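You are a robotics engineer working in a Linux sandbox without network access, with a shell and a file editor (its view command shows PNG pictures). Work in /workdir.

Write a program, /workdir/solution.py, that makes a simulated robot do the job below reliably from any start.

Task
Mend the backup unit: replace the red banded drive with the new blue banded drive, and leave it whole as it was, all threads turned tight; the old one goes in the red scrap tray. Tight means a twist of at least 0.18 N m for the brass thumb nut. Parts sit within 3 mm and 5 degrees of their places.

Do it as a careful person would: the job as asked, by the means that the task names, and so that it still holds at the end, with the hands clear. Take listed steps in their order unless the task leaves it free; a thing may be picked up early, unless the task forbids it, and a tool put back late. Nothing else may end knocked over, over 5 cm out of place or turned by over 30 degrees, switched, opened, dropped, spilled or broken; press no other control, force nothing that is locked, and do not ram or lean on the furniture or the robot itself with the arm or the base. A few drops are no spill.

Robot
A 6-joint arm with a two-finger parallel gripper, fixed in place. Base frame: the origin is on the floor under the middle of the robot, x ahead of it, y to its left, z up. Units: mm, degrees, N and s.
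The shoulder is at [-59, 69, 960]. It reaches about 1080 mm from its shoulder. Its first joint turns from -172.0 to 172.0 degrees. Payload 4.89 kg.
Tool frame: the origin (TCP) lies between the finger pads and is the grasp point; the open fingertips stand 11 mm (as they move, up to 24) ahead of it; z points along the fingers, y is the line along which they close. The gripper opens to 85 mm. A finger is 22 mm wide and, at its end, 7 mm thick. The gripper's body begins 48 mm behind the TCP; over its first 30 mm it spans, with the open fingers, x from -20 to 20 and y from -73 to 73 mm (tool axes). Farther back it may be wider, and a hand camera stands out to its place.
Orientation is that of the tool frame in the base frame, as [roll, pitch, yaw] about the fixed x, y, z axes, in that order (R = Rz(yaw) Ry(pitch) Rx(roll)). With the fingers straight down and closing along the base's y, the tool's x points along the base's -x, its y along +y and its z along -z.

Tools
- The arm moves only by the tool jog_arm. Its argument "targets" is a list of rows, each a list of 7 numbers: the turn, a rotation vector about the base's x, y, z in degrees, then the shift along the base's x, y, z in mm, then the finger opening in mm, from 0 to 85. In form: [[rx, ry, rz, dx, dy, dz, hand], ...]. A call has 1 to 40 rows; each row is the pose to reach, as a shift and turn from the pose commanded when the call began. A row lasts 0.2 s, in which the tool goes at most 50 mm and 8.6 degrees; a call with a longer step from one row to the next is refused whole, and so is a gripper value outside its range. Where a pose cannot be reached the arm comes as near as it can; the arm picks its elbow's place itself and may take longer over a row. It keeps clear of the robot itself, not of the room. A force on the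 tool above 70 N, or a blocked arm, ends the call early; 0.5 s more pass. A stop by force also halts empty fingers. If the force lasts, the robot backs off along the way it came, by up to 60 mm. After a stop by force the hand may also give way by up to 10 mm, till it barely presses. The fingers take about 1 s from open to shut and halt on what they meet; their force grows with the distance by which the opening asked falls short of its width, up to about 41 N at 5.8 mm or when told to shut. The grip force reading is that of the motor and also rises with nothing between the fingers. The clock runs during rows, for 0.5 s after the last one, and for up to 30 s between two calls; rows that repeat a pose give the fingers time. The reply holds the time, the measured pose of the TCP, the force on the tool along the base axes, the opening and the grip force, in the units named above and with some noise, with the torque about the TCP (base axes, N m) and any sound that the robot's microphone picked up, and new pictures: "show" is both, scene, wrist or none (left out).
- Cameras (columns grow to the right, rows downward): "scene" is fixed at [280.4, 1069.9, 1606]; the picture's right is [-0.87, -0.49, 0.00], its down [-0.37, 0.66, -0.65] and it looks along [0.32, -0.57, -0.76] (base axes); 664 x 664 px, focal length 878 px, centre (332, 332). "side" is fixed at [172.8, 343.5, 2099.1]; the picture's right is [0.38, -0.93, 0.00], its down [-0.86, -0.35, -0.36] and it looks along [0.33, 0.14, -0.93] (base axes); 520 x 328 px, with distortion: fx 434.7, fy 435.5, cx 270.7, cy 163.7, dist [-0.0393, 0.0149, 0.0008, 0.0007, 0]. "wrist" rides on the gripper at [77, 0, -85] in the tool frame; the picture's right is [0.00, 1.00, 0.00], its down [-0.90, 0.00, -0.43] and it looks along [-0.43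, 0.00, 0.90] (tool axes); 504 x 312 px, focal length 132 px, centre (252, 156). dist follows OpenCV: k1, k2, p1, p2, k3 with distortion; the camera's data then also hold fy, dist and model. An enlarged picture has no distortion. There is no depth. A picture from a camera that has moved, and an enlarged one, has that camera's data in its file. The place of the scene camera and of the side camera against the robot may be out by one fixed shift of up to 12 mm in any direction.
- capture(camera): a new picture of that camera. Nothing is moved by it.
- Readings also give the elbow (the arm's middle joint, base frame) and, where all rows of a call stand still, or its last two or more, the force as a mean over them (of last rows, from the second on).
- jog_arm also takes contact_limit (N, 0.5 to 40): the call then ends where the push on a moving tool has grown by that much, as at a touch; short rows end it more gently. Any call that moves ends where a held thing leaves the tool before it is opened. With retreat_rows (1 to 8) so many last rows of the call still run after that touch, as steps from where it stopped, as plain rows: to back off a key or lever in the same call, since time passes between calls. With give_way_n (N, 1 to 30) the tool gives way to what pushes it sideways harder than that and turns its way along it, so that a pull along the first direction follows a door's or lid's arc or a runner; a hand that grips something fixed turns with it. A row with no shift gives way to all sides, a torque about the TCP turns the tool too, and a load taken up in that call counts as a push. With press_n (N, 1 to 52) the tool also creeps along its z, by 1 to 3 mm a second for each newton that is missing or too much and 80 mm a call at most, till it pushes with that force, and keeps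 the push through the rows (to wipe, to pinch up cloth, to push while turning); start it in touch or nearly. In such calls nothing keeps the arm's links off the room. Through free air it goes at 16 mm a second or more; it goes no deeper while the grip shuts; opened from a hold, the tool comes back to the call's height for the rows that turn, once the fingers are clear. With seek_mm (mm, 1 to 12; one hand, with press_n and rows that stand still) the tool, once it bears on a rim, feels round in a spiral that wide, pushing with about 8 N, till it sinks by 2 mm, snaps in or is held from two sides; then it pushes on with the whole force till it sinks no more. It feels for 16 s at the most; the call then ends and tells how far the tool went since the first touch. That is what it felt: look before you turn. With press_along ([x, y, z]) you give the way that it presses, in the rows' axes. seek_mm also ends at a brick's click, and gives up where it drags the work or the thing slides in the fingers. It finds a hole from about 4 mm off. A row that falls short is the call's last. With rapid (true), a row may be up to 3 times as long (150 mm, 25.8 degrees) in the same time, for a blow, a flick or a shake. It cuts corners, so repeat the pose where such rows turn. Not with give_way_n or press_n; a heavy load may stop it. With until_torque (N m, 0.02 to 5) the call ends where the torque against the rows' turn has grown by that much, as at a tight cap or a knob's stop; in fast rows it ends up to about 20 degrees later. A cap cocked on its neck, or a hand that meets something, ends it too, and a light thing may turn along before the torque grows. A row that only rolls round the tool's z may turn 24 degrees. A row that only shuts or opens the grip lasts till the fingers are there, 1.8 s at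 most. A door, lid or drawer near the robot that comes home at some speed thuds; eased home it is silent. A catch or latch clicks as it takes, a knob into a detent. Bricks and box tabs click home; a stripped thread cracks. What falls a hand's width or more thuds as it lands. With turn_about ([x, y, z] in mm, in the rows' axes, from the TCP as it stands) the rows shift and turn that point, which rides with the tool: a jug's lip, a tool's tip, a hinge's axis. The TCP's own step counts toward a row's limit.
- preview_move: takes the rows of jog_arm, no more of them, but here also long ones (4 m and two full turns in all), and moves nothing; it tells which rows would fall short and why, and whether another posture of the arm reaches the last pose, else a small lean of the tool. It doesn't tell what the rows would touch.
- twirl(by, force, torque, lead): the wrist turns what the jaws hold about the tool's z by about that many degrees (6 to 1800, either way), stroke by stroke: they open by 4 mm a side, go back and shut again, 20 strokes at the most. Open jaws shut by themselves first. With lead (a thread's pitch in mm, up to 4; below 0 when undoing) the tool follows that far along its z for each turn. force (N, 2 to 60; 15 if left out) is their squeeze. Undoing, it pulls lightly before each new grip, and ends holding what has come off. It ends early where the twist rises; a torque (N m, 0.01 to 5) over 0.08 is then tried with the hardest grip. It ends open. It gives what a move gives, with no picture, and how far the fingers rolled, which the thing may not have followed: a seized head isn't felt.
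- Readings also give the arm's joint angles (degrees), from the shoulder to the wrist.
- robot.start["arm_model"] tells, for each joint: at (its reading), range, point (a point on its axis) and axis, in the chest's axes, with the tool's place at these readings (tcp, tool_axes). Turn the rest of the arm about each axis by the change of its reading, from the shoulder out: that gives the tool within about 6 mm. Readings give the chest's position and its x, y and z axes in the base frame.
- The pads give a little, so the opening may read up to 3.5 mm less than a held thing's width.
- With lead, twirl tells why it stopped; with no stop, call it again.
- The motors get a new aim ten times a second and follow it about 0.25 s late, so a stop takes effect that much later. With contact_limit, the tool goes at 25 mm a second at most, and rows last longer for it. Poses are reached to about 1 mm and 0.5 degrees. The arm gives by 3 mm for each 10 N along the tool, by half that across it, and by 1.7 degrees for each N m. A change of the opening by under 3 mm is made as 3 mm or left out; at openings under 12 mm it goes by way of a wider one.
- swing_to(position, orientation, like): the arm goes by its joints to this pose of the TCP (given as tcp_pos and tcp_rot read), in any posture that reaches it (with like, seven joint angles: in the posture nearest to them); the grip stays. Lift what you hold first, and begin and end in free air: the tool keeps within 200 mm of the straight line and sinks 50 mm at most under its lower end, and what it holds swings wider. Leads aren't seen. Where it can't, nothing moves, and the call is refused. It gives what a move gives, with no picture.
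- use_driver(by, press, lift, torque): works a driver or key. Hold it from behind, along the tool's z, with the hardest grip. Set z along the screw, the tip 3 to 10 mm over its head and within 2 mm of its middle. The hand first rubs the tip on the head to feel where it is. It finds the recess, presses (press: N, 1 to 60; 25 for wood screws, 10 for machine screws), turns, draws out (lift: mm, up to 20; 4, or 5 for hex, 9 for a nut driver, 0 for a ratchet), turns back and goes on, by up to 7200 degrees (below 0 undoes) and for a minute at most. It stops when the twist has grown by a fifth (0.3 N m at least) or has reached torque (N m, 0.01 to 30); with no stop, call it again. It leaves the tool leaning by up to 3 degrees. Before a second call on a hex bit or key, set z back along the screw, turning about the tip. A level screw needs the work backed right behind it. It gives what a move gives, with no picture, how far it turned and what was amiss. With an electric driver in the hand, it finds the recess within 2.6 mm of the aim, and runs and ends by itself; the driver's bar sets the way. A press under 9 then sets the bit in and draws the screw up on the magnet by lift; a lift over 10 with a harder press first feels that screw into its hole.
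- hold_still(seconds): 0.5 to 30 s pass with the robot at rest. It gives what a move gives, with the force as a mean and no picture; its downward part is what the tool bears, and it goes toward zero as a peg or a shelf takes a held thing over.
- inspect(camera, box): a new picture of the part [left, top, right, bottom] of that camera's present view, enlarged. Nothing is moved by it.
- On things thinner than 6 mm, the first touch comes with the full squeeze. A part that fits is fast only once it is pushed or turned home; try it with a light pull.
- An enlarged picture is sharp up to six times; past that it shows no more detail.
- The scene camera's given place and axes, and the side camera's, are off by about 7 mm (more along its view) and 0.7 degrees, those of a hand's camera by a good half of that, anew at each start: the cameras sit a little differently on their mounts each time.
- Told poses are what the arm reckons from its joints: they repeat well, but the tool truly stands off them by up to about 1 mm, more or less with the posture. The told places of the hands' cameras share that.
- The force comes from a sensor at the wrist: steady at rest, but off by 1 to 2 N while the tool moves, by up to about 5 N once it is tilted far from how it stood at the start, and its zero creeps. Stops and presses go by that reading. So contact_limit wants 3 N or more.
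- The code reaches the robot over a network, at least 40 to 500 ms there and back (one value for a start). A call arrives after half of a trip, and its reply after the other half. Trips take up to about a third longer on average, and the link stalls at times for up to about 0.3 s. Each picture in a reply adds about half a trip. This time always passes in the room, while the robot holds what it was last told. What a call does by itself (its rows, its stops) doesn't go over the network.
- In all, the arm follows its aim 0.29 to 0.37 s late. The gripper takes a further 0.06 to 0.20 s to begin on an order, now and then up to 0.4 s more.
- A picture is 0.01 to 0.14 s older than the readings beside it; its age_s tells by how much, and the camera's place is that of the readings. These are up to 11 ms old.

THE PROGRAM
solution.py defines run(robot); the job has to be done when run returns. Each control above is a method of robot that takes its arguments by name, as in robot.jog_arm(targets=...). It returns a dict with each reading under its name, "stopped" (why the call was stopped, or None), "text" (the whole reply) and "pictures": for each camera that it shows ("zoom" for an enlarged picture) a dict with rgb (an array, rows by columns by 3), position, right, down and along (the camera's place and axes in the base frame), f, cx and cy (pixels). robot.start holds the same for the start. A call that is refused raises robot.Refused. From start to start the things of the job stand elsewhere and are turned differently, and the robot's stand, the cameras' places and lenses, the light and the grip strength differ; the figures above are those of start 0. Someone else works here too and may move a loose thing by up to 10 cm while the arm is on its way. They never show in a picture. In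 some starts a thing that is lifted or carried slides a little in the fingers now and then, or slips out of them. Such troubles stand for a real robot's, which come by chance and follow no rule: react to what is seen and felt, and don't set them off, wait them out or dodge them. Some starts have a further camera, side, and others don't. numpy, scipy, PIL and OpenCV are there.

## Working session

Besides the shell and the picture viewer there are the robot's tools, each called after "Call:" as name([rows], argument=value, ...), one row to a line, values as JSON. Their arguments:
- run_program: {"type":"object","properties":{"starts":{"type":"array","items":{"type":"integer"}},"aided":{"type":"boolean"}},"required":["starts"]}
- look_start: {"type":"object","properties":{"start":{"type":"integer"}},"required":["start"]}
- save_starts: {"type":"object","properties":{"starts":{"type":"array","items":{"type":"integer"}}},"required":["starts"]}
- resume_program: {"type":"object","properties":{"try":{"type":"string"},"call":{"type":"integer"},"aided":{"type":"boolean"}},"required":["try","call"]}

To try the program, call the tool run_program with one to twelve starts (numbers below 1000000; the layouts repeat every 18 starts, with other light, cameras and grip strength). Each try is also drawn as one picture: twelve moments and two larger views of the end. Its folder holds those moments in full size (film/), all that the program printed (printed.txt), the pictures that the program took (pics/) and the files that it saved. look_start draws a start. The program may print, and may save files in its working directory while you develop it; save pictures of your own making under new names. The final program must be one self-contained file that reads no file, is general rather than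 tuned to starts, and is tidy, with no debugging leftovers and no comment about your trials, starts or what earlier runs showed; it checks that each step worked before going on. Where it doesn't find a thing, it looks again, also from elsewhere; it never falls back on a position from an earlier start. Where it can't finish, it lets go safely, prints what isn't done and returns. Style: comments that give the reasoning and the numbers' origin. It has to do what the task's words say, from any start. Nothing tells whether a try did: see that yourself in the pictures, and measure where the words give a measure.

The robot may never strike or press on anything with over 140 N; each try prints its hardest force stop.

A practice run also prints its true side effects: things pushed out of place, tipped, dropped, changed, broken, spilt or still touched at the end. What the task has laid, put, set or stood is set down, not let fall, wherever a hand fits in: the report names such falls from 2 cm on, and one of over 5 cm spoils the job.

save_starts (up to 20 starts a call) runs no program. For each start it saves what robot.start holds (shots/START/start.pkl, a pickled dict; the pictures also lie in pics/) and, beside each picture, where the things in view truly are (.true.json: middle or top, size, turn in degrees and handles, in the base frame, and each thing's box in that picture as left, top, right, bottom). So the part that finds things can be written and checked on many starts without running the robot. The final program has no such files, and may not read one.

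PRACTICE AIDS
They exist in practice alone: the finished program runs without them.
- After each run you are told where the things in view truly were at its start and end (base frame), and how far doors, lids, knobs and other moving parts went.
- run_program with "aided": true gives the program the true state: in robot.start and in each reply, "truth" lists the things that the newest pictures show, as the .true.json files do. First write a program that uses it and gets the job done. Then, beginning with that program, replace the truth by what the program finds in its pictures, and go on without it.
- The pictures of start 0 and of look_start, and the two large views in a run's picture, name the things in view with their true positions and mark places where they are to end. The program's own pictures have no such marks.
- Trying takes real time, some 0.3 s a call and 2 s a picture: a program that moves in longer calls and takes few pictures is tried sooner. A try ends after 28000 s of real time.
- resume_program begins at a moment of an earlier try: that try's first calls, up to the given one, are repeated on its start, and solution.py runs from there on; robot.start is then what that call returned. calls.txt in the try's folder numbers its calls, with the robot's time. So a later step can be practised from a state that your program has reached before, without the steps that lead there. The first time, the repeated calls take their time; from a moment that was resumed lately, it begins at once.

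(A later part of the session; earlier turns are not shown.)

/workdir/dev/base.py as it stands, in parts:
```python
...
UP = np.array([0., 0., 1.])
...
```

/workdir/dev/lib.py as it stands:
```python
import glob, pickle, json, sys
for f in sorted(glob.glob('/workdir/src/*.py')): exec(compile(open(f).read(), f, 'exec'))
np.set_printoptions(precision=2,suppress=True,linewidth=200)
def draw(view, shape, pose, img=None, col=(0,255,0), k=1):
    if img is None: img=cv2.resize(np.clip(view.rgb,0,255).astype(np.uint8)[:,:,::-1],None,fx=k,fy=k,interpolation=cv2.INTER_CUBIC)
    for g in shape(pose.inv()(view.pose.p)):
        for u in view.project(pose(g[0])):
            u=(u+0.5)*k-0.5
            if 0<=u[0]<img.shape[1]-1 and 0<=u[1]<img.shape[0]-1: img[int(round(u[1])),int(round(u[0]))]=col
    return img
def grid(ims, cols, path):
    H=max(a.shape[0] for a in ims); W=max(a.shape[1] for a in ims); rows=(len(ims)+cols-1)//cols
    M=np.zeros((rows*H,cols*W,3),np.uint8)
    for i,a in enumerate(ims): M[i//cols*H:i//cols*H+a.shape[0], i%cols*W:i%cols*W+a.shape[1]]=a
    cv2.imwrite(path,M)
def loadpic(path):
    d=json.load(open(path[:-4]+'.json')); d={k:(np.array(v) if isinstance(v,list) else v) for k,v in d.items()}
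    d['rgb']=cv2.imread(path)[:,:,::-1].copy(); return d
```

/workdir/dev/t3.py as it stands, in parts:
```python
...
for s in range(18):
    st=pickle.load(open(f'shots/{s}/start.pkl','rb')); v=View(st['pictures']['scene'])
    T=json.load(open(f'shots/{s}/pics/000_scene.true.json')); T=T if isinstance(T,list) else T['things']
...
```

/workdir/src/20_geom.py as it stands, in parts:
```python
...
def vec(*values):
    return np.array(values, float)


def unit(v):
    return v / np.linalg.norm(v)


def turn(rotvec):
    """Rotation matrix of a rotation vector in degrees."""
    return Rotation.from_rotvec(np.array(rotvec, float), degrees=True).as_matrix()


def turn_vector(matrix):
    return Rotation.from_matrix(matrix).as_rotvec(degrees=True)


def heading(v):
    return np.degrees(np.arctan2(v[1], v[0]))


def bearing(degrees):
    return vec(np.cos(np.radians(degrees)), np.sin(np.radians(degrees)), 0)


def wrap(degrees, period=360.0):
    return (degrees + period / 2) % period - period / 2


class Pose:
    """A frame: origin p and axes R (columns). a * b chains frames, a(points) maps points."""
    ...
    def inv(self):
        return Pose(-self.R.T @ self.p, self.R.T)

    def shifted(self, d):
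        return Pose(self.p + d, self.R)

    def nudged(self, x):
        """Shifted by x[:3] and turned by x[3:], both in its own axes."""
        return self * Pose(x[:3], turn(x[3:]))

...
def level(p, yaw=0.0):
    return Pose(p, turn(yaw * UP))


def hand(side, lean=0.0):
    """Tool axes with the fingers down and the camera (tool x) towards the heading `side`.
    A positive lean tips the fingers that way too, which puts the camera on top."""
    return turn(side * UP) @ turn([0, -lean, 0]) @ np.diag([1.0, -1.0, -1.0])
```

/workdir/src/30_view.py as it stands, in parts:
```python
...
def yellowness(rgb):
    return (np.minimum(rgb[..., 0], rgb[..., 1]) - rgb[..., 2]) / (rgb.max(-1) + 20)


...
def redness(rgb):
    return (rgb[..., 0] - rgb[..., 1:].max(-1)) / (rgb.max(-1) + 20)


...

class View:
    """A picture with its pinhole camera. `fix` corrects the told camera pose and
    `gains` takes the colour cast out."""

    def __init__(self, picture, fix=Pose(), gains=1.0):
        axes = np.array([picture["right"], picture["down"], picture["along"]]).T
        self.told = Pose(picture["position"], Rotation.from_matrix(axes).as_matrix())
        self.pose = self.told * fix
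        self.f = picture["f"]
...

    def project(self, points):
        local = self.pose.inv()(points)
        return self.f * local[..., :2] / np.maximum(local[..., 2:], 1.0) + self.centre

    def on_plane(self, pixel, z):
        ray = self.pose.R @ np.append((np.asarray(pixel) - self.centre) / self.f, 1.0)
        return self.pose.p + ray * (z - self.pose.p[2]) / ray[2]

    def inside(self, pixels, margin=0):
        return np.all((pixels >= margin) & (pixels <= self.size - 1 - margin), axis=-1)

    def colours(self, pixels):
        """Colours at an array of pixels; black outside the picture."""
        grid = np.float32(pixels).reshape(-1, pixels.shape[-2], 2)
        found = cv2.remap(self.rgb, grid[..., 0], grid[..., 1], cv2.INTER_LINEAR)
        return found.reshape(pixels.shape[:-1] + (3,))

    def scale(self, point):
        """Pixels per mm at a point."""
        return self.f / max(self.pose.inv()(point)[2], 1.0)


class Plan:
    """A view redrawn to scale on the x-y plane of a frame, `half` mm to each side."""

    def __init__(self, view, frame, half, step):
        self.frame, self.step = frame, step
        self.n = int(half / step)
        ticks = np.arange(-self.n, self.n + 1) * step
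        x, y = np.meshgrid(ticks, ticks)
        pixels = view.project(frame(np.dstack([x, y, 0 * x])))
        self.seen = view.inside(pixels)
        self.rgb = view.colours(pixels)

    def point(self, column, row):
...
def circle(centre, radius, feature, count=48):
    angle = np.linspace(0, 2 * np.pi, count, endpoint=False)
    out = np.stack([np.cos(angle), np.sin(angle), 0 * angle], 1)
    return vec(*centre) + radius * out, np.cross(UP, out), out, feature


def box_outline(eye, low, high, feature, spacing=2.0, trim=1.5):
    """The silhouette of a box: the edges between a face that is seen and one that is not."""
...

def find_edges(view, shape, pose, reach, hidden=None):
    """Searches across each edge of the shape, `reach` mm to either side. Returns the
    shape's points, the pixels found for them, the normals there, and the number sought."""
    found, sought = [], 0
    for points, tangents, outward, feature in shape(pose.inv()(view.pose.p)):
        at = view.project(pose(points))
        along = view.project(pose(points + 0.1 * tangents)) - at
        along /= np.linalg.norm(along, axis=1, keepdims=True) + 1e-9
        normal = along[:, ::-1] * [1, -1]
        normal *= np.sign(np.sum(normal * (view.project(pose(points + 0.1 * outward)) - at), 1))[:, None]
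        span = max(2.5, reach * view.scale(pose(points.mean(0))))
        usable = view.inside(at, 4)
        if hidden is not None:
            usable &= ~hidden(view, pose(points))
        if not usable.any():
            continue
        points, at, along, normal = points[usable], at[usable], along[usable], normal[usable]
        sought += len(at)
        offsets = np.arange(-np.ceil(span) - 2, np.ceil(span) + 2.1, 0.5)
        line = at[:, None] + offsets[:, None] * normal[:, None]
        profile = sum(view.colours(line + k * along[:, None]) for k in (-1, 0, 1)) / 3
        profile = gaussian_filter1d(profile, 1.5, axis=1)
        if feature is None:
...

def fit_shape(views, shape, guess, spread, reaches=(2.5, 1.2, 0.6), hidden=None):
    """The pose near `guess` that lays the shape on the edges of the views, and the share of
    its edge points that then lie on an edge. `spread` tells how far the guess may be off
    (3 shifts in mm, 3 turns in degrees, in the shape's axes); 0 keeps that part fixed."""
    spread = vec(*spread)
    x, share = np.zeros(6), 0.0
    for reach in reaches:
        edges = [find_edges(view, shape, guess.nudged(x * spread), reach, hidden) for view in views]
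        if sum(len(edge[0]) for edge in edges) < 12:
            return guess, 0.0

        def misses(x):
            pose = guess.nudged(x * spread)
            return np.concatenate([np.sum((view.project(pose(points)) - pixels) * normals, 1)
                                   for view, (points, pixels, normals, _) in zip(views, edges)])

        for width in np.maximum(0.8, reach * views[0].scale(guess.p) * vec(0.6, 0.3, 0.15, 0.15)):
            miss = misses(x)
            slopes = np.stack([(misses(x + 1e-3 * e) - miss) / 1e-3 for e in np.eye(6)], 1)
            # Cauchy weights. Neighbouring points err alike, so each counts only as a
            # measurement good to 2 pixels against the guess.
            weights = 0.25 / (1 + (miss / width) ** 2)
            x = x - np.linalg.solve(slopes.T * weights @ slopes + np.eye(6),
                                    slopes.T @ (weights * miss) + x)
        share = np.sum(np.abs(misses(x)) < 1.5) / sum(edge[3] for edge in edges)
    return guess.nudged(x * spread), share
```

```bash
cd /workdir; cp src/30_view.py dev/30_view_old.py
cat > src/00_head.py <<'EOF'
"""Replaces the faulty drive of the backup unit.

Order of work: undo both thumb nuts, lift off the lid and the clamp bar, lay the red banded
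drive in the scrap tray, push the blue banded one home, put bar, lid and nuts back, tighten.

The hand camera is calibrated on the two nuts. Every part is looked at just before it is
gripped, looked at again between the fingers before it is set down, and lowered by touch.
Units are mm, degrees, N and N m.
"""
import itertools

import cv2
import numpy as np
from scipy.ndimage import gaussian_filter1d
from scipy.optimize import least_squares
from scipy.spatial.transform import Rotation


class Mishap(Exception):
    """A step went wrong in a way that another attempt may mend."""


class Unfinished(Exception):
    """The job cannot go on."""


EOF
cat > src/10_sizes.py <<'EOF'
# ---------------------------------------------------------------- the unit's measures
# Measured on the work with the hand camera and by touch. The unit's frame has its origin
# midway between the tops of the tight nuts, x along the unit and z up.

STUD = 62.0          # from the middle to either stud
STUD_TIP = -8.0
LID_TOP = -20.0      # the lid's plate; its handle reaches up to 0
BAR_TOP = -23.0
DRIVE_TOP = -33.0
BASE_TOP = -68.0     # the face with the slots
BOARD = -143.0       # the board that unit, tray and spare drive stand on
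MAT = -153.0
SLOTS = (-32.0, 0.0, 32.0)
PITCH = 1.0          # M6, right-handed
THREAD = 6.4         # how high a nut's top stands where its thread begins
TIGHT = 0.30         # 0.18 is asked; the torque reading wavers by 0.03


EOF
python3 - <<'EOF'
s=open('/workdir/src/20_geom.py').read()
s=s.replace('def unit(v)','def normed(v)')
s=s.rstrip('\n')+'''


def corners(low, high):
    return np.array(list(itertools.product(*zip(low, high))), float)


def grid(*axes):
    return np.array(list(itertools.product(*axes)), float)


'''
open('/workdir/src/20_geom.py','w').write(s)
s=open('/workdir/src/30_view.py').read()
old=s[s.index('class View:'):s.index('    def project(self, points):')]
s=s.replace(old,'''def white_balance(rgb):
    """Gains that take the colour cast out: most of a wide picture is grey."""
    log = np.log(rgb[(rgb.min(-1) > 50) & (rgb.max(-1) < 245)] + 1.0)
    return np.exp(-np.median(log - log.mean(1, keepdims=True), axis=0))


def told_camera(picture):
    axes = np.array([picture["right"], picture["down"], picture["along"]]).T
    return Pose(picture["position"], Rotation.from_matrix(axes).as_matrix())


class View:
    """A picture with its pinhole camera."""

    def __init__(self, picture, pose, gains):
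        self.pose, self.f = pose, picture["f"]
        # cx and cy count from the picture's corner, array indices from a pixel's middle.
        self.centre = vec(picture["cx"] - 0.5, picture["cy"] - 0.5)
        self.rgb = (picture["rgb"] * gains).astype(np.float32)
        self.size = np.array(self.rgb.shape[1::-1])

''')
old=s[s.index('    def on_plane('):s.index('    def inside(')]
s=s.replace(old,'''    def ray(self, pixel):
        return normed(self.pose.R @ np.append((pixel - self.centre) / self.f, 1.0))

''')
s=s.replace('''        return self.f / max(self.pose.inv()(point)[2], 1.0)
''','''        return self.f / max(self.pose.inv()(point)[2], 1.0)

    def patches(self, mask, least=12):
        """Patches of a mask: pixel area, middle, and the two ends of the longest axis."""
        mask = cv2.morphologyEx(np.uint8(mask), cv2.MORPH_CLOSE, np.ones((3, 3)))
        mask = cv2.morphologyEx(mask, cv2.MORPH_OPEN, np.ones((2, 2)))
        found = []
        for outline in cv2.findContours(mask, cv2.RETR_LIST, cv2.CHAIN_APPROX_NONE)[0]:
            area = cv2.contourArea(outline, oriented=True)
            if -area >= least:  # holes run the other way round
                middle, (a, b), angle = cv2.minAreaRect(outline)
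                half = bearing(angle + 90 * (a < b))[:2] * max(a, b) / 2
                found.append((len(outline) / 2 - area, vec(*middle), middle + np.outer([-1, 1], half)))
        return found
''')
s=s.replace('def find_edges(view, shape, pose, reach, hidden=None):','def find_edges(view, shape, pose, reach):')
s=s.replace('''        if hidden is not None:
            usable &= ~hidden(view, pose(points))
''','')
s=s.replace('reaches=(2.5, 1.2, 0.6), hidden=None):','reaches=(2.0, 1.0, 0.6)):').replace('reach, hidden) for view','reach) for view')
s=s.rstrip('\n')+'''


def scan_shape(views, shape, guess, nudges, slack):
    """Scores many nudges of a guess at once, by how much the colour changes within `slack`
    mm across the shape's edges. Returns the nudged poses' scores, 0 to 1."""
    R = guess.R @ Rotation.from_rotvec(nudges[:, 3:], degrees=True).as_matrix()
    p = guess(nudges[:, :3])[:, None]
    total, count = np.zeros(len(nudges)), 0
    for view in views:
        step = max(1.5, slack * view.scale(guess.p))
        for points, _, outward, feature in shape(guess.inv()(view.pose.p)):
            points, outward = points[::2], outward[::2]
            at = view.project(p + points @ R.transpose(0, 2, 1))
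            normal = view.project(p + (points + 0.1 * outward) @ R.transpose(0, 2, 1)) - at
            normal *= step / (np.linalg.norm(normal, axis=2, keepdims=True) + 1e-9)
            inner, outer = view.colours(at - normal), view.colours(at + normal)
            if feature is None:
                change = 0.4 * np.linalg.norm(np.log((inner + 20) / (outer + 20)), axis=2)
            else:
                change = feature(inner) - feature(outer)
            total += np.sum(np.tanh(change / 0.1) * view.inside(at, step + 1), axis=1)
            count += len(points)
    return total / max(count, 1)


def search_shape(views, shape, guess, nudges, spread, slack=1.2):
    """Fits the shape from the guess and from its three most promising nudges."""
    scores = scan_shape(views, shape, guess, nudges, slack)
    seeds = [np.zeros(6)]
    for _ in range(3):
        seeds.append(nudges[np.argmax(scores)])
        scores[np.abs(nudges - seeds[-1]).max(1) < 4] = -1
    fits = [fit_shape(views, shape, guess.nudged(seed), spread) for seed in seeds]
    return max(fits, key=lambda fit: fit[1])


'''
open('/workdir/src/30_view.py','w').write(s)
EOF
cat > src/40_parts.py <<'EOF'
# ---------------------------------------------------------------- the parts
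# Each part's frame has its origin in the middle of its top face and z up; the fingers
# close along its y.

def bore_shape(eye):
    return [circle((0, 0, 0), 3.2, None, 48)]


def nut_shape(eye):
    return [circle((0, 0, 0), 3.2, None, 32), circle((0, 0, 0), 12.3, None, 64)]


def lid_shape(eye):
    return ([circle((x, 0, 0), 4.0, None, 32) for x in (-STUD, STUD)]
            + box_outline(eye, (-23, -7, 0), (23, 7, 20), darkness)
            + box_outline(eye, (-80, -48, -48), (80, 48, 0), None, spacing=8, trim=10))


def bar_shape(eye):
    return ([circle((x, 0, 0), 3.8, None, 32) for x in (-STUD, STUD)]
            + box_outline(eye, (-72, -9, -10), (72, 9, 0), yellowness, spacing=3))


def band_shape(colour):
    return lambda eye: box_outline(eye, (-5, -35, -12), (5, 35, 0), colour, spacing=1.5)


def drive_shape(colour):
    return lambda eye: (band_shape(colour)(eye)
                        + box_outline(eye, (-5, -35, -100), (5, 35, 0), None, spacing=3))


def tray_shape(eye):
    return box_outline(eye, (-72, -58, -26), (72, 58, 0), redness, spacing=4, trim=6)


EOF
cat > dev/t4.py <<'EOF'
exec(open('/workdir/dev/lib.py').read())
# free-dimension check of the shapes against the saved zooms, with a calibrated camera
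OBS=pickle.load(open('dev/obs.pkl','rb')); ims=[]
def calib(s):
    c,D=pickle.load(open(f'runs/009_start{s}/cal.pkl','rb'))
    t,p,q,R=D[0]; mount=Pose(q,R).inv()*told_camera(p); g=white_balance(p['rgb'])
    obs=[(int(t.split()[-1]),Pose(q,R),(OBS[s,t]-vec(p['cx']-.5,p['cy']-.5))/p['f']) for t,p,q,R in D if t.startswith('nut')]
    def res(x):
        out=[]
        for sg,tool,u in obs:
            l=(tool*mount.nudged(x[:6])).inv()(level(x[6:9],x[9])([62*sg,0,0])); out+=list((l[:2]/l[2]-u)*l[2])
        return np.array(out+list(0.15*x[:3]/4)+list(0.15*x[3:6]/0.4))
    r=least_squares(res,np.r_[np.zeros(6),c+[0,0,893],90]); m=mount.nudged(r.x[:6])
    return c,level(r.x[6:9],r.x[9]),{t:View(p,Pose(q,R)*m,g) for t,p,q,R in D},g
if __name__=='__main__':
  for s in (4,5,10,16,7,2):
    c,U,V,g=calib(s); print(s,g,U.p-c,U.yaw)
    for tags,shape,guess in ((['lid 90'],lid_shape,U*Pose((0,0,-20))),(['lid 180'],lid_shape,U*Pose((0,0,-20))),(['blue'],band_shape(blueness),U*Pose((170,0,-43))),(['tray'],tray_shape,U*Pose((-205,0,-117))),(['nut 90 0 -1'],nut_shape,U*Pose((-62,0,0))),(['nut 180 -20 1'],nut_shape,U*Pose((62,0,0)))):
        vs=[V[t] for t in tags]
        p,sh=fit_shape(vs,shape,guess,(3,3,3,0,0,0 if shape is nut_shape else 3)); d=guess.inv()*p
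        print('   ',tags,d.p,'%.2f'%d.yaw,'share %.2f'%sh)
        if s in (4,10): ims.append(draw(vs[0],shape,p))
  grid_(ims,3,'dev/a.png')
EOF
sed -i 's/^def grid(ims/def grid_(ims/' dev/lib.py; python3 dev/t4.py
```

```text
4 [1.04 0.99 0.98] [  0.02   0.2  893.16] 89.4086606973291
    ['lid 90'] [ 0.45 -0.03 -0.04] 0.00 share 0.72
    ['lid 180'] [ 0.24 -0.03  0.04] -0.11 share 0.61
    ['blue'] [-0.23  2.09 -1.32] 0.13 share 1.00
    ['tray'] [ 0.11 -2.81  2.46] -0.02 share 1.00
    ['nut 90 0 -1'] [-2.19  0.14 -2.24] 0.00 share 0.99
    ['nut 180 -20 1'] [ 1.36 -2.16 -2.24] 0.00 share 0.94
5 [0.99 0.98 1.02] [ -0.21   0.28 892.93] 89.77807399566622
    ['lid 90'] [ 0.51  0.06 -0.42] 0.09 share 0.67
    ['lid 180'] [-0.36 -0.21  0.44] 0.26 share 0.64
    ['blue'] [-0.29  1.16 -0.38] 0.11 share 0.98
    ['tray'] [-0.18 -0.85  2.09] -0.05 share 1.00
    ['nut 90 0 -1'] [-2.48 -0.05 -2.57] 0.00 share 1.00
    ['nut 180 -20 1'] [ 1.47 -2.2  -2.34] 0.00 share 0.95
10 [1.05 0.99 0.96] [  0.41  -0.15 893.13] 89.63257218754705
    ['lid 90'] [-0.2  -0.3   0.14] 0.04 share 0.58
    ['lid 180'] [-0.13 -0.23  0.68] 0.40 share 0.52
    ['blue'] [-0.33  0.99  0.34] -0.08 share 1.00
    ['tray'] [ 1.27 -1.9   2.92] -0.04 share 1.00
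    ['nut 90 0 -1'] [-3.66  0.21 -3.38] 0.00 share 0.97
    ['nut 180 -20 1'] [ 1.56 -2.56 -2.75] 0.00 share 0.94
16 [0.94 0.99 1.07] [ -0.05   0.2  893.2 ] 89.9642047069146
    ['lid 90'] [0.29 0.06 0.28] 0.02 share 0.68
    ['lid 180'] [-0.11  0.27  0.77] -0.07 share 0.62
    ['blue'] [-0.28  0.24 -0.4 ] 0.14 share 1.00
    ['tray'] [ 0.09 -0.23  3.19] -0.09 share 1.00
    ['nut 90 0 -1'] [-2.52  0.19 -2.42] 0.00 share 0.99
    ['nut 180 -20 1'] [ 1.57 -2.7  -2.79] 0.00 share 0.99
7 [1.05 1.   0.96] [ -0.18   0.54 893.82] 90.20978339710297
    ['lid 90'] [ 0.63 -0.32  0.26] 0.11 share 0.68
    ['lid 180'] [-0.26 -0.21  0.07] 0.07 share 0.63
    ['blue'] [ 0.25 -0.13 -0.36] -0.19 share 1.00
    ['tray'] [-0.6  -0.1   2.06] 0.01 share 1.00
    ['nut 90 0 -1'] [-2.33  0.08 -2.24] -0.00 share 1.00
    ['nut 180 -20 1'] [ 1.21 -2.13 -2.12] -0.00 share 0.99
2 [1.02 0.99 1.  ] [ -0.14   0.49 892.49] 89.95775491955291
    ['lid 90'] [-0.76 -0.24  0.01] 0.04 share 0.65
    ['lid 180'] [-0.07 -0.13  0.02] 0.01 share 0.62
    ['blue'] [ 0.54  0.51 -3.03] 0.11 share 0.91
    ['tray'] [ 0.03 -0.09  2.68] -0.05 share 1.00
    ['nut 90 0 -1'] [-1.48  0.08 -1.49] -0.00 share 0.99
    ['nut 180 -20 1'] [ 1.77 -2.85 -3.01] -0.00 share 0.96
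```

View /workdir/dev/a.png

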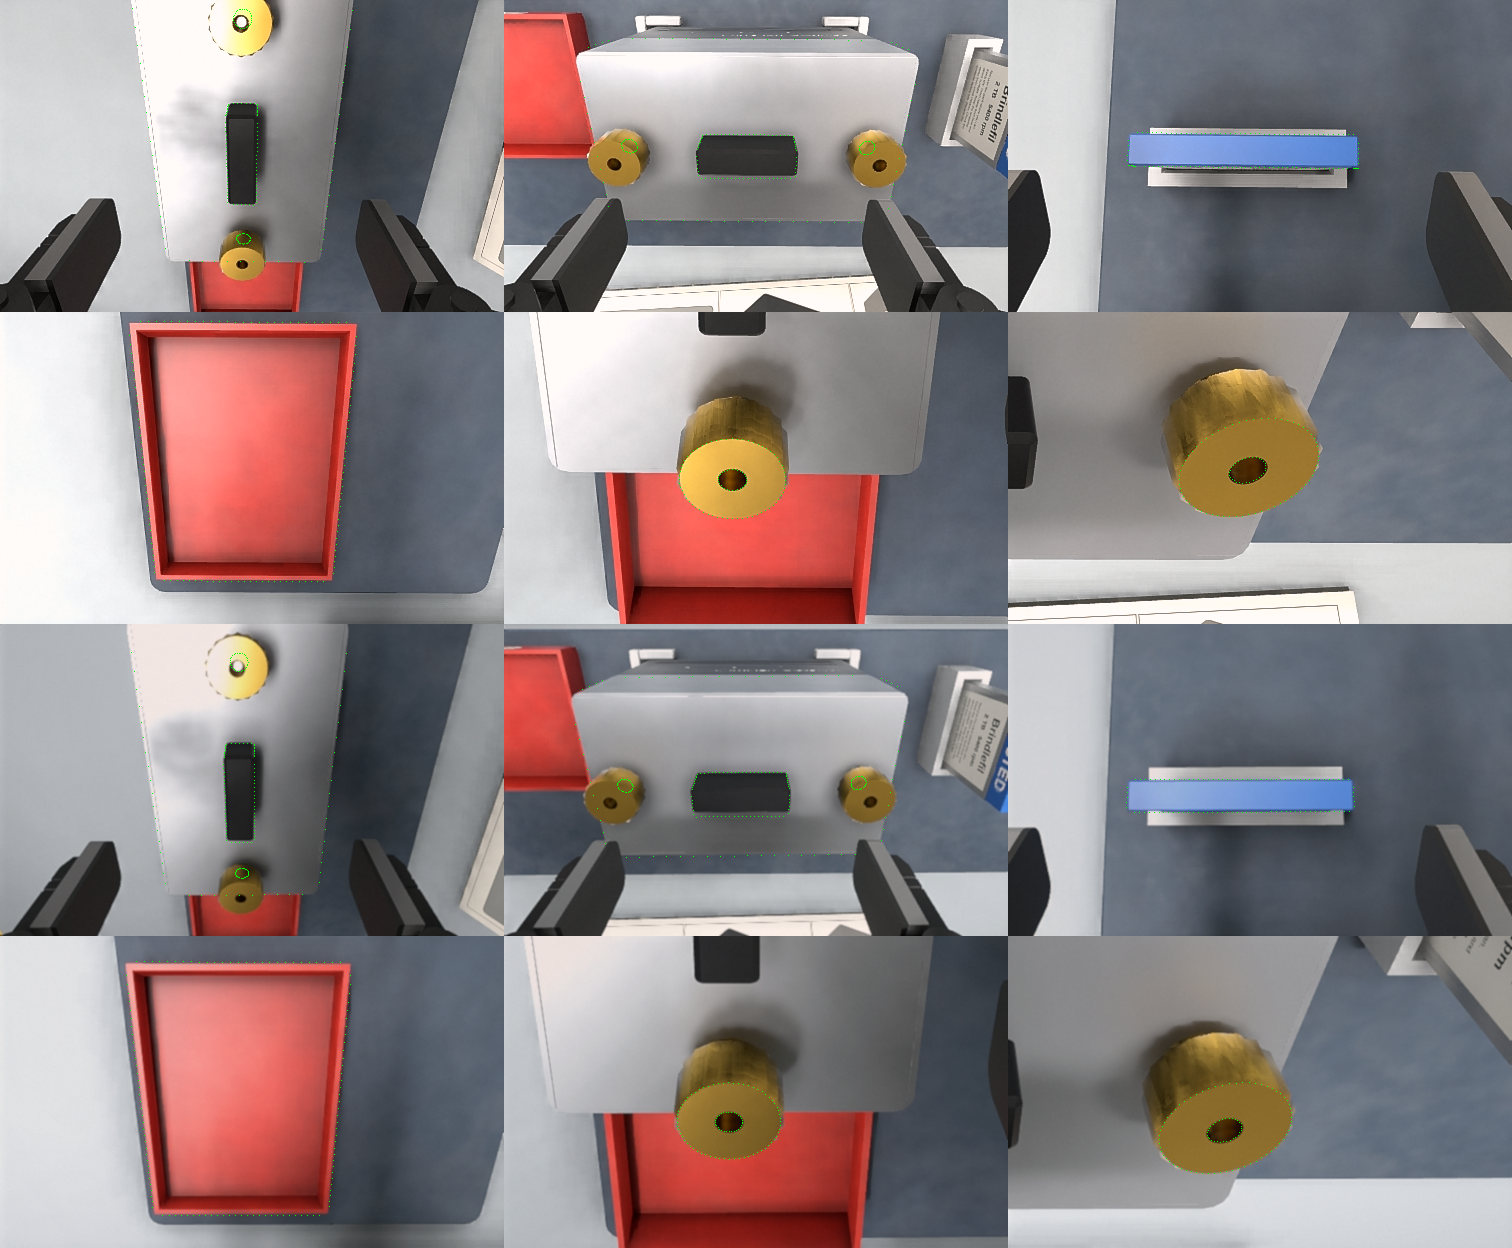

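```bash
cd /workdir; cat > dev/t5.py <<'EOF'
__name__='x'; exec(open('/workdir/dev/t4.py').read())
for s in (4,5,10,16,7,2):
    c,U,V,g=calib(s); rr=[];rh=[]
    for t,v in V.items():
        if not t.startswith('nut'): continue
        sg=int(t.split()[-1]); p,sh=fit_shape([v],bore_shape,U*Pose((62*sg,0,0)),(3,3,0,0,0,0))
        for r0,out in ((12.2,rr),(3.2,rh)):
            pts,pix,n,_=find_edges(v,lambda e:[circle((0,0,0),r0,None,64)],p,0.7)
            q=[]
            for u in pix:
                d=v.ray(u); P=v.pose.p+d*(p.p[2]-v.pose.p[2])/d[2]; q.append(np.linalg.norm(P-p.p))
            out.append(np.median(q))
    print(s,np.array(rr),np.median(rr).round(2),np.median(rh).round(2))
EOF
python3 dev/t5.py
```

```text
4 [12.05 11.93 12.07 12.03 12.09 12.08 11.95 11.99 12.06 12.16 12.22 12.05 12.01 12.06] 12.05 3.27
5 [12.02 11.99 12.02 12.05 12.06 12.06 11.95 11.96 12.04 12.16 12.08 12.03 12.02 12.05] 12.04 3.26
10 [11.94 11.93 11.91 12.16 12.1  12.15 11.87 11.92 12.06 12.24 12.16 12.04 12.03 12.1 ] 12.05 3.18
16 [11.97 11.98 12.06 12.17 12.06 12.13 11.98 11.94 12.09 12.15 12.19 12.02 12.01 12.1 ] 12.06 3.23
7 [12.04 11.99 12.05 12.13 12.06 12.09 12.02 12.01 12.05 12.16 12.2  12.06 12.03 12.04] 12.05 3.25
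2 [12.02 11.94 12.16 12.08 12.13 12.1  11.9  11.93 12.02 12.17 12.24 12.01 12.11 12.15] 12.09 3.22
```

```bash
cd /workdir; sed -i 's/12\.3, None, 64/12.05, None, 64/; s/(0, 0, 0), 3\.2,/(0, 0, 0), 3.25,/' src/40_parts.py
cat >> src/40_parts.py <<'EOF'
def fingertips(width):
    """How far the fingertips stand ahead of the TCP: they swing on 57 mm links, from 24 mm
    when shut to 11 mm when open."""
    return np.sqrt(57 ** 2 - max(width / 2 - 6.5, 0) ** 2) - 33


class Part:
    """A loose part: its measures, its last known pose and its pose in the tool frame."""

    pose = held = None
    sides = (0, 180)     # where the camera may stand when the fingers close along y

    def grasp(self, side, lean):
        """The tool's pose in the part's frame. The lowest corner of the 22 mm wide fingers
        reaches down to `grip_to`, and the pads bear 8 mm behind the tips."""
        R = hand(side, lean)
        pads = (self.grip_to - 8 * R[2, 2] + 11 * abs(R[2, 0])) * UP
        return Pose(pads - (fingertips(self.width) - 8) * R[:, 2], R)

    def corners(self, pose):
        return pose(corners(*self.box))


class Nut(Part):
    name, box = "thumb nut", ((-13, -13, -20), (13, 13, 0))
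    width, opening, grip_to, free_at = 26, 44, -17, 16
    sides = range(0, 360, 30)
    shape, agree = staticmethod(nut_shape), 0.7
    mark, mark_length, mark_axis = vec(0, 0, -7), 29, None

    @staticmethod
    def mask(rgb):
        return (yellowness(rgb) > 0.22) & (redness(rgb) < 0.35)


class Lid(Part):
    name, box = "lid", ((-80, -48, -48), (80, 48, 20))
    width, opening, grip_to, free_at = 14, 40, 1.5, 66
    shape, agree = staticmethod(lid_shape), 0.45
    mark, mark_length, mark_axis = vec(0, 0, 12), 48, 0

    @staticmethod
    def mask(rgb):
        return rgb.max(-1) < 62


class Bar(Part):
    name, box = "clamp bar", ((-72, -9, -10), (72, 9, 0))
    width, opening, grip_to, free_at = 18, 38, -8.5, 31
    shape, agree = staticmethod(bar_shape), 0.6
    mark, mark_length, mark_axis = vec(0, 0, -4), 144, 0
    mask = staticmethod(Nut.mask)


class Drive(Part):
    box = ((-5, -35, -100), (5, 35, 0))
    width, opening, grip_to, agree = 70, 85, -28, 0.4
    mark, mark_length, mark_axis = vec(0, 0, -4), 70, 1

    def __init__(self, name, colour, free_at):
        self.name, self.colour, self.free_at = name, colour, free_at
        self.shape = drive_shape(colour)

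    def mask(self, rgb):
        return self.colour(rgb) > 0.36


EOF
cat > src/50_arm.py <<'EOF'
# ---------------------------------------------------------------- the arm

def line(start, goal, step, twist=None):
    """Poses from start to goal, at most `step` mm and 8 degrees apart. `twist` picks the
    way round for the turn about the tool's own axis."""
    axis = np.cross(start.R[:, 2], goal.R[:, 2])
    angle = np.degrees(np.arctan2(np.linalg.norm(axis), start.R[:, 2] @ goal.R[:, 2]))
    swing = axis * angle / max(np.linalg.norm(axis), 1e-9)
    roll = heading(((turn(swing) @ start.R).T @ goal.R)[:, 0])
    if twist is not None:
        roll = twist + wrap(roll - twist)
    count = int(max(np.linalg.norm(goal.p - start.p) / step, np.hypot(angle, roll) / 8)) + 1
    return [Pose(start.p + k * (goal.p - start.p), turn(k * swing) @ start.R @ turn(k * roll * UP))
            for k in np.arange(1, count + 1) / count]


class Arm:
    """Moves the tool, and keeps the newest readings."""

    def __init__(self, robot):
        self.robot, self.load, self.opening = robot, None, 85.0
        self.note(robot.start)
        model = robot.start["arm_model"]
        points, axes, tcp = vec(*model["point"]), vec(*model["axis"]), vec(*model["tcp"])
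        self.base = points[0] + robot.start["chest position"]
        self.offset = (tcp - points[0]) @ axes[1]      # of the wrist, beside the arm's plane
        self.link = (points[4] - points[5]) @ axes[5]  # between the wrist's joints
        self.wrist = (tcp - points[5]) @ axes[6]       # from the wrist to the TCP
        bones = np.cross(points[[3, 4]] - points[[1, 3]], axes[1])
        # In its last few mm the straight elbow makes the arm slow and inexact.
        self.span = np.linalg.norm(bones, axis=1).sum() - 7

    def note(self, reply):
        rotation = Rotation.from_euler("xyz", reply["tcp_rot"], degrees=True)
        self.pose = Pose(reply["tcp_pos"], rotation.as_matrix())
        self.force = vec(*reply.get("mean force", reply["ft_force"]))
        self.torque = vec(*reply["ft_torque"])
        self.width, self.heard = reply["grip_width"], str(reply.get("heard"))
        return reply

    def posture(self, pose):
        """How far upper arm and forearm must stretch for a pose, and the last joint's angle."""
        wrist = pose([0, 0, -self.wrist]) - self.base
        aside = np.arcsin(min(self.offset / np.hypot(*wrist[:2]), 1))
        across = bearing(heading(wrist) - np.degrees(aside) + 90)
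        link = normed(np.cross(pose.R[:, 2], across))
        return (np.linalg.norm(wrist - self.offset * across - self.link * link),
                -heading(pose.R.T @ -link))

    def reaches(self, pose):
        stretch, roll = self.posture(pose)
        return stretch <= self.span and abs(roll) <= 168

    def within_reach(self, pose):
        """The pose, drawn towards the robot as far as needed."""
        inward = bearing(heading(self.base - pose.p))
        while self.posture(pose)[0] > self.span and (self.base - pose.p) @ inward > 300:
            pose = pose.shifted(2 * inward)
        return pose

    def follow(self, path, origin=None, **options):
        """Runs through the poses, a row each; False if a stop ended it. The rows count from
        `origin`, where the arm was last sent, or else from where it is."""
        origin = origin or self.pose
        for first in range(0, len(path), 40):
            rows, spin = [], np.zeros(3)
            for pose in path[first:first + 40]:
                before, spin = spin, turn_vector(pose.R @ origin.R.T)
                if spin @ before < -90 ** 2:  # go on past half a turn
                    spin *= 1 - 360 / np.linalg.norm(spin)
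                rows.append([float(v) for v in (*spin, *(pose.p - origin.p), self.opening)])
            reply = self.note(self.robot.jog_arm(targets=rows, **options))
            # The pads give by up to 3.5 mm.
            if self.load and self.width < self.load.width - 4:
                part, self.load = self.load, None
                raise Mishap(f"the {part.name} slipped out of the fingers")
            if reply["stopped"]:
                return False
            origin = pose
        return True

    def go(self, goal):
        """A move through free air; slower with a part in the fingers."""
        twist = self.posture(goal)[1] - self.posture(self.pose)[1]
        path = [self.within_reach(pose) for pose in line(self.pose, goal, 28 if self.load else 42, twist)]
        if not self.follow(path + path[-1:]):
            raise Mishap("the arm met something on its way")

    def settle(self, goal):
        """Each move ends up to 1 mm off, so the goal is sought up to three times."""
        for _ in range(3):
            self.go(goal)
            miss = self.pose.inv() * goal
            if np.hypot(*(self.pose.p - goal.p)[:2]) < 0.35 and np.abs(turn_vector(miss.R)).max() < 0.3:
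                return

    def feel(self, goal, limit, step=5.0):
        """Moves until the force has changed by `limit`; True if the goal was reached."""
        return self.follow(line(self.pose, goal, step), contact_limit=limit)

    def grip(self, opening):
        self.opening = opening
        if opening:
            self.load = None
        self.follow([self.pose])

    def rise_to(self, height):
        if self.pose.p[2] < height - 2:
            self.go(self.pose.shifted((height - self.pose.p[2]) * UP))

    def travel(self, goal, height):
        """To the goal by way of a safe TCP height."""
        self.rise_to(height)
        self.go(goal.shifted(max(height - goal.p[2], 0) * UP))
        if goal.p[2] < height:
            self.go(goal)


def hand_points(opening):
    """Points all over fingers, links, body and camera, in the tool frame."""
    tip, half = fingertips(opening), opening / 2
    outline = vec((11, half, tip), (11, half + 7, tip), (11, half + 14, tip - 38),
                  (18, min(half + 45, 73), -42), (20, 73, -78), (38, 38, -100), (45, 45, -240))
    edge = np.concatenate([np.linspace(a, b, 5) for a, b in zip(outline, outline[1:])])
    hand_ = np.concatenate([edge * (x, y, 1) for x in (-1, 0, 1) for y in (-1, 1)])
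    body = grid((-20, 20), (-30, 0, 30), (-48,))
    return np.concatenate([hand_, body, grid((55, 77, 100), (-24, 0, 24), (-72, -95))])


def distance_to_box(points, pose, box):
    local = pose.inv()(points)
    beyond = np.maximum(vec(*box[0]) - local, local - vec(*box[1]))
    return (np.linalg.norm(np.maximum(beyond, 0), axis=1) + np.minimum(beyond.max(1), 0)).min()


EOF
cat > src/60_eyes.py <<'EOF'
# ---------------------------------------------------------------- seeing

def spot_unit(view, heights):
    """The unit's frame from one picture, or None: two brass patches that are the right size
    when put 124 mm apart on a level, with the black handle between them. The drawings in
    the leaflet are too small for that, so they would have to lie far under the bench."""
    best, least = None, 1.0
    for pair in itertools.combinations(view.patches(Nut.mask(view.rgb)), 2):
        rays = np.array([view.ray(middle) for _, middle, _ in pair])
        if rays[:, 2].max() > -0.3:
            continue
        rays /= -rays[:, 2:]
        nuts = view.pose.p + rays * 2 * STUD / np.linalg.norm(rays[0] - rays[1])
        frame = level(nuts.mean(0) - Nut.mark, heading(nuts[1] - nuts[0]))
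        if not heights[0] < frame.p[2] < heights[1]:
            continue
        sizes = [np.sqrt(area) / view.scale(nut) for (area, _, _), nut in zip(pair, nuts)]
        handle = grid((-14, 0, 14), (0,), (-6,))
        plate = grid((-40, 40), (-32, 32), (LID_TOP,))
        dark, bright = (np.median(view.colours(view.project(frame(points)))) for points in (handle, plate))
        miss = max(abs(size - 25) for size in sizes) / 8
        if dark < 0.6 * bright and miss < least:
            best, least = frame, miss
    return best


def spot_nut(view, guess, half):
    """Where the bore of an upright nut lies, within `half` mm of a guess, and how well the
    picture shows it. Only the nut's two rings are sought, as glare can bleach its colour."""
    nudges = grid(*[np.arange(-half, half + 0.1, 1.0)] * 2, *[(0,)] * 4)
    pose, share = search_shape([view], nut_shape, guess, nudges, (3, 3, 6, 0, 0, 0), slack=0.8)
    return fit_shape([view], bore_shape, pose, (1, 1, 0, 0, 0, 0), (0.6, 0.4))[0].p, share


def crossing(views, pixels):
    """The point nearest to the rays through a pixel of each view, and by how much they miss."""
    rays = [view.ray(pixel) for view, pixel in zip(views, pixels)]
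    across = [np.eye(3) - np.outer(ray, ray) for ray in rays]
    point = np.linalg.lstsq(sum(across), sum(m @ view.pose.p for m, view in zip(across, views)),
                            rcond=None)[0]
    return point, sum(np.linalg.norm(m @ (point - view.pose.p)) for m, view in zip(across, views))


def sightings(views, part):
    """Rough poses for a part from two views: coloured patches that are seen in both and
    have the length of the part's own."""
    found = []
    for pair in itertools.product(*(view.patches(part.mask(view.rgb), 40) for view in views)):
        middle, miss = crossing(views, [patch[1] for patch in pair])
        lengths = [np.linalg.norm(patch[2][1] - patch[2][0]) / view.scale(middle)
                   for view, patch in zip(views, pair)]
        if miss > 9 or max(abs(length / part.mark_length - 1) for length in lengths) > 0.3:
            continue
        R = np.eye(3)
        if part.mark_axis is not None:
            first, second = pair[0][2], pair[1][2]
            if (first[1] - first[0]) @ (second[1] - second[0]) < 0:
                second = second[::-1]
            ends = [crossing(views, pixels)[0] for pixels in zip(first, second)]
            R = turn((heading(ends[1] - ends[0]) - 90 * part.mark_axis) * UP)
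        found.append(Pose(middle - R @ part.mark, R))
    return found


class Eyes:
    """The hand camera. Its pose is taken from the tool's, so that what it measures is right
    in the very readings that the arm is steered by."""

    def __init__(self, arm):
        self.arm, self.lens = arm, arm.robot.start["pictures"]["wrist"]
        self.mount = arm.pose.inv() * told_camera(self.lens)
        self.gains = white_balance(self.lens["rgb"])

    def wide(self):
        picture = self.arm.note(self.arm.robot.capture(camera="wrist"))["pictures"]["wrist"]
        self.gains = white_balance(picture["rgb"])
        return View(picture, self.arm.pose * self.mount, self.gains)

    def look(self, points, margin):
        """An enlarged picture that shows the points with `margin` mm round them."""
        lens = View(self.lens, self.arm.pose * self.mount, 1.0)
        points = np.atleast_2d(points)
        pixels, margin = lens.project(points), margin * lens.scale(points.mean(0))
        low, high = pixels.min(0) - margin, pixels.max(0) + margin
        # Sharp up to six times. Whole steps keep the picture's proportions.
        steps = np.clip(np.ceil(((high - low) / lens.size).max() * 24), 4, 24)
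        size = lens.size * steps / 24
        low = np.clip(np.round((low + high - size) / 2), 0, lens.size - size)
        reply = self.arm.robot.inspect(camera="wrist", box=[int(v) for v in (*low, *(low + size))])
        return View(self.arm.note(reply)["pictures"]["zoom"], self.arm.pose * self.mount, self.gains)

    def calibrate(self, seen, unit):
        """Corrects the mount so that all sightings (tool pose, stud, view, pixel, weight) of
        the two nuts agree; returns the unit's frame and the largest miss in mm."""
        def misses(x):
            mount, frame = self.mount.nudged(x[:6]), level(unit.p + x[6:9], unit.yaw + x[9])
            found = []
            for tool, stud, view, pixel, weight in seen:
                view.pose, nut = tool * mount, frame([stud, 0, 0])
                found += list(weight * (view.project(nut) - pixel) / view.scale(nut))
            # A sighting is good to 0.15 mm; the mount as told, to 4 mm and 0.4 degrees.
            return np.concatenate([found, 0.15 * x[:3] / 4, 0.15 * x[3:6] / 0.4])

        fit = least_squares(misses, np.zeros(10), loss="soft_l1", f_scale=0.3)
        self.mount = self.mount.nudged(fit.x[:6])
        return level(unit.p + fit.x[6:9], unit.yaw + fit.x[9]), np.abs(fit.fun[:-6]).max()

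    def confirm(self, part, pose, spread):
        """The part's pose if it is seen near the given one, else None."""
        view = self.look(part.corners(pose), 8)
        shifts = np.arange(-4, 4.1, 1.0)
        nudges = grid(shifts, shifts, (0,), (0,), (0,), (-2, 0, 2) if spread[5] else (0,))
        pose, share = search_shape([view], part.shape, pose, nudges, spread)
        return pose if share >= part.agree else None

    def in_hand(self, part):
        """Measures how the part sits between the fingers; False if it is not made out. The
        pads leave it free only to slide along them and to tip about the closing line."""
        pose = self.arm.pose * part.held
        view = self.look(np.concatenate([part.corners(pose), part.corners(pose) - 10 * UP]), 4)
        nudges = grid(np.arange(-6, 6.1, 1.5), (0,), np.arange(-21, 4, 1.5), (0,),
                      np.arange(-16, 16.1, 2), (0,))
        pose, share = search_shape([view], part.shape, pose, nudges, part.play)
        if share >= part.agree_held:
            part.held = self.arm.pose.inv() * pose
        return share >= part.agree_held


EOF
python3 - <<'EOF'
s=open('/workdir/src/40_parts.py').read()
s=s.replace('''    sides = (0, 180)     # where the camera may stand when the fingers close along y
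''','''    sides = (0, 180)     # where the camera may stand when the fingers close along y
    spread = (3, 3, 1, 0, 0, 3)            # how far it may be off where it should stand
    play = (3, 0.5, 5, 0.5, 5, 0.5)        # and between the fingers
    agree_held = 0.35
''')
s=s.replace('''    sides = range(0, 360, 30)
''','''    sides = range(0, 360, 30)
    spread, play, agree_held = (3, 3, 0.3, 0, 0, 0), (0.3, 0.5, 5, 0.5, 3, 0), 0.7
''')
open('/workdir/src/40_parts.py','w').write(s)
EOF
cat > dev/t6.py <<'EOF'
exec(open('/workdir/dev/lib.py').read())
import time
for s in range(18):
    st=pickle.load(open(f'shots/{s}/start.pkl','rb'))
    T=json.load(open(f'shots/{s}/pics/000_scene.true.json')); T=T if isinstance(T,list) else T['things']
    c=np.array([t['centre'] for t in T if 'lid' in t['name']][0]); c[2]=893; out=[]
    for k,p in st['pictures'].items():
        t0=time.time(); v=View(p,told_camera(p),white_balance(p['rgb'])); u=spot_unit(v,(780,1000))
        out.append((k,None if u is None else ((u.p-c).round().tolist(),round(wrap(u.yaw-90,180))),round(time.time()-t0,1)))
    print(s,out)
class R: start=st
a=Arm(R); print(a.base,a.offset,a.link,a.wrist,a.span,a.posture(a.pose),st['joint angles'])
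EOF
python3 dev/t6.py
```

```text
0 [('scene', ([6.0, -2.0, 8.0], 0), 0.2), ('wrist', None, 0.0), ('side', ([9.0, -7.0, -0.0], -1), 0.1)]
1 [('scene', ([1.0, -4.0, 9.0], 0), 0.2), ('wrist', None, 0.0), ('side', ([-5.0, -13.0, -4.0], 0), 0.1)]
2 [('scene', ([5.0, 1.0, -33.0], -1), 0.2), ('wrist', ([-1.0, 2.0, -2.0], -1), 0.0), ('side', ([-8.0, -11.0, 16.0], 0), 0.1)]
3 [('scene', ([-17.0, -15.0, 4.0], -1), 0.2), ('wrist', None, 0.0), ('side', ([5.0, 1.0, -2.0], 0), 0.1)]
4 [('scene', ([0.0, 4.0, 8.0], 0), 0.2), ('wrist', ([3.0, -5.0, 3.0], -2), 0.0), ('side', ([7.0, 2.0, 4.0], 0), 0.1)]
5 [('scene', ([-1.0, 2.0, -1.0], -1), 0.2), ('wrist', None, 0.1), ('side', ([8.0, 3.0, -8.0], 0), 0.1)]
6 [('scene', ([-1.0, -11.0, 13.0], 0), 0.1), ('wrist', ([7.0, 6.0, -7.0], -1), 0.0), ('side', ([-2.0, -2.0, -8.0], -1), 0.1)]
7 [('scene', ([-10.0, 10.0, -5.0], 0), 0.2), ('wrist', None, 0.0), ('side', ([-3.0, -2.0, -6.0], 0), 0.1)]
8 [('scene', ([-4.0, 1.0, 1.0], 0), 0.2), ('wrist', None, 0.0), ('side', ([-1.0, -8.0, -7.0], 1), 0.1)]
9 [('scene', ([-6.0, 2.0, -5.0], 0), 0.2), ('wrist', None, 0.0), ('side', ([-2.0, 8.0, -0.0], 0), 0.1)]
10 [('scene', ([-2.0, 1.0, -11.0], -1), 0.2), ('wrist', None, 0.0), ('side', ([-0.0, -3.0, 5.0], 0), 0.1)]
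11 [('scene', ([4.0, -5.0, 1.0], 0), 0.2), ('wrist', ([9.0, 7.0, -4.0], 0), 0.1), ('side', ([-2.0, 2.0, 5.0], 0), 0.1)]
12 [('scene', ([-8.0, -2.0, 18.0], 0), 0.2), ('wrist', ([-8.0, 8.0, 4.0], 0), 0.1), ('side', ([0.0, -3.0, -8.0], 0), 0.1)]
13 [('scene', ([13.0, 11.0, -15.0], -1), 0.2), ('wrist', ([8.0, -2.0, -8.0], 0), 0.0), ('side', ([-2.0, 2.0, -4.0], 0), 0.1)]
14 [('scene', ([-12.0, 11.0, 2.0], 0), 0.2), ('wrist', ([2.0, 8.0, 4.0], 0), 0.1), ('side', ([-6.0, -13.0, -0.0], 0), 0.1)]
15 [('scene', ([3.0, -1.0, -13.0], 0), 0.2), ('wrist', None, 0.0), ('side', ([-4.0, -10.0, 21.0], 0), 0.1)]
16 [('scene', ([-3.0, 5.0, 8.0], 1), 0.2), ('wrist', ([18.0, 2.0, -12.0], 1), 0.0), ('side', ([1.0, -3.0, -1.0], 0), 0.1)]
17 [('scene', ([-10.0, 10.0, -2.0], 0), 0.2), ('wrist', ([4.0, 9.0, -5.0], 0), 0.1), ('side', ([5.0, -0.0, 7.0], 0), 0.1)]
[ 60.   -0.3 959.9] 133.92770000000002 -0.029499999999989868 242.02132 809.9595150894954 (np.float64(534.6678960857358), np.float64(20.16743779333715)) [20.1, -8.3, 0.0, 111.6, 103.3, 90.0, 20.1]
```

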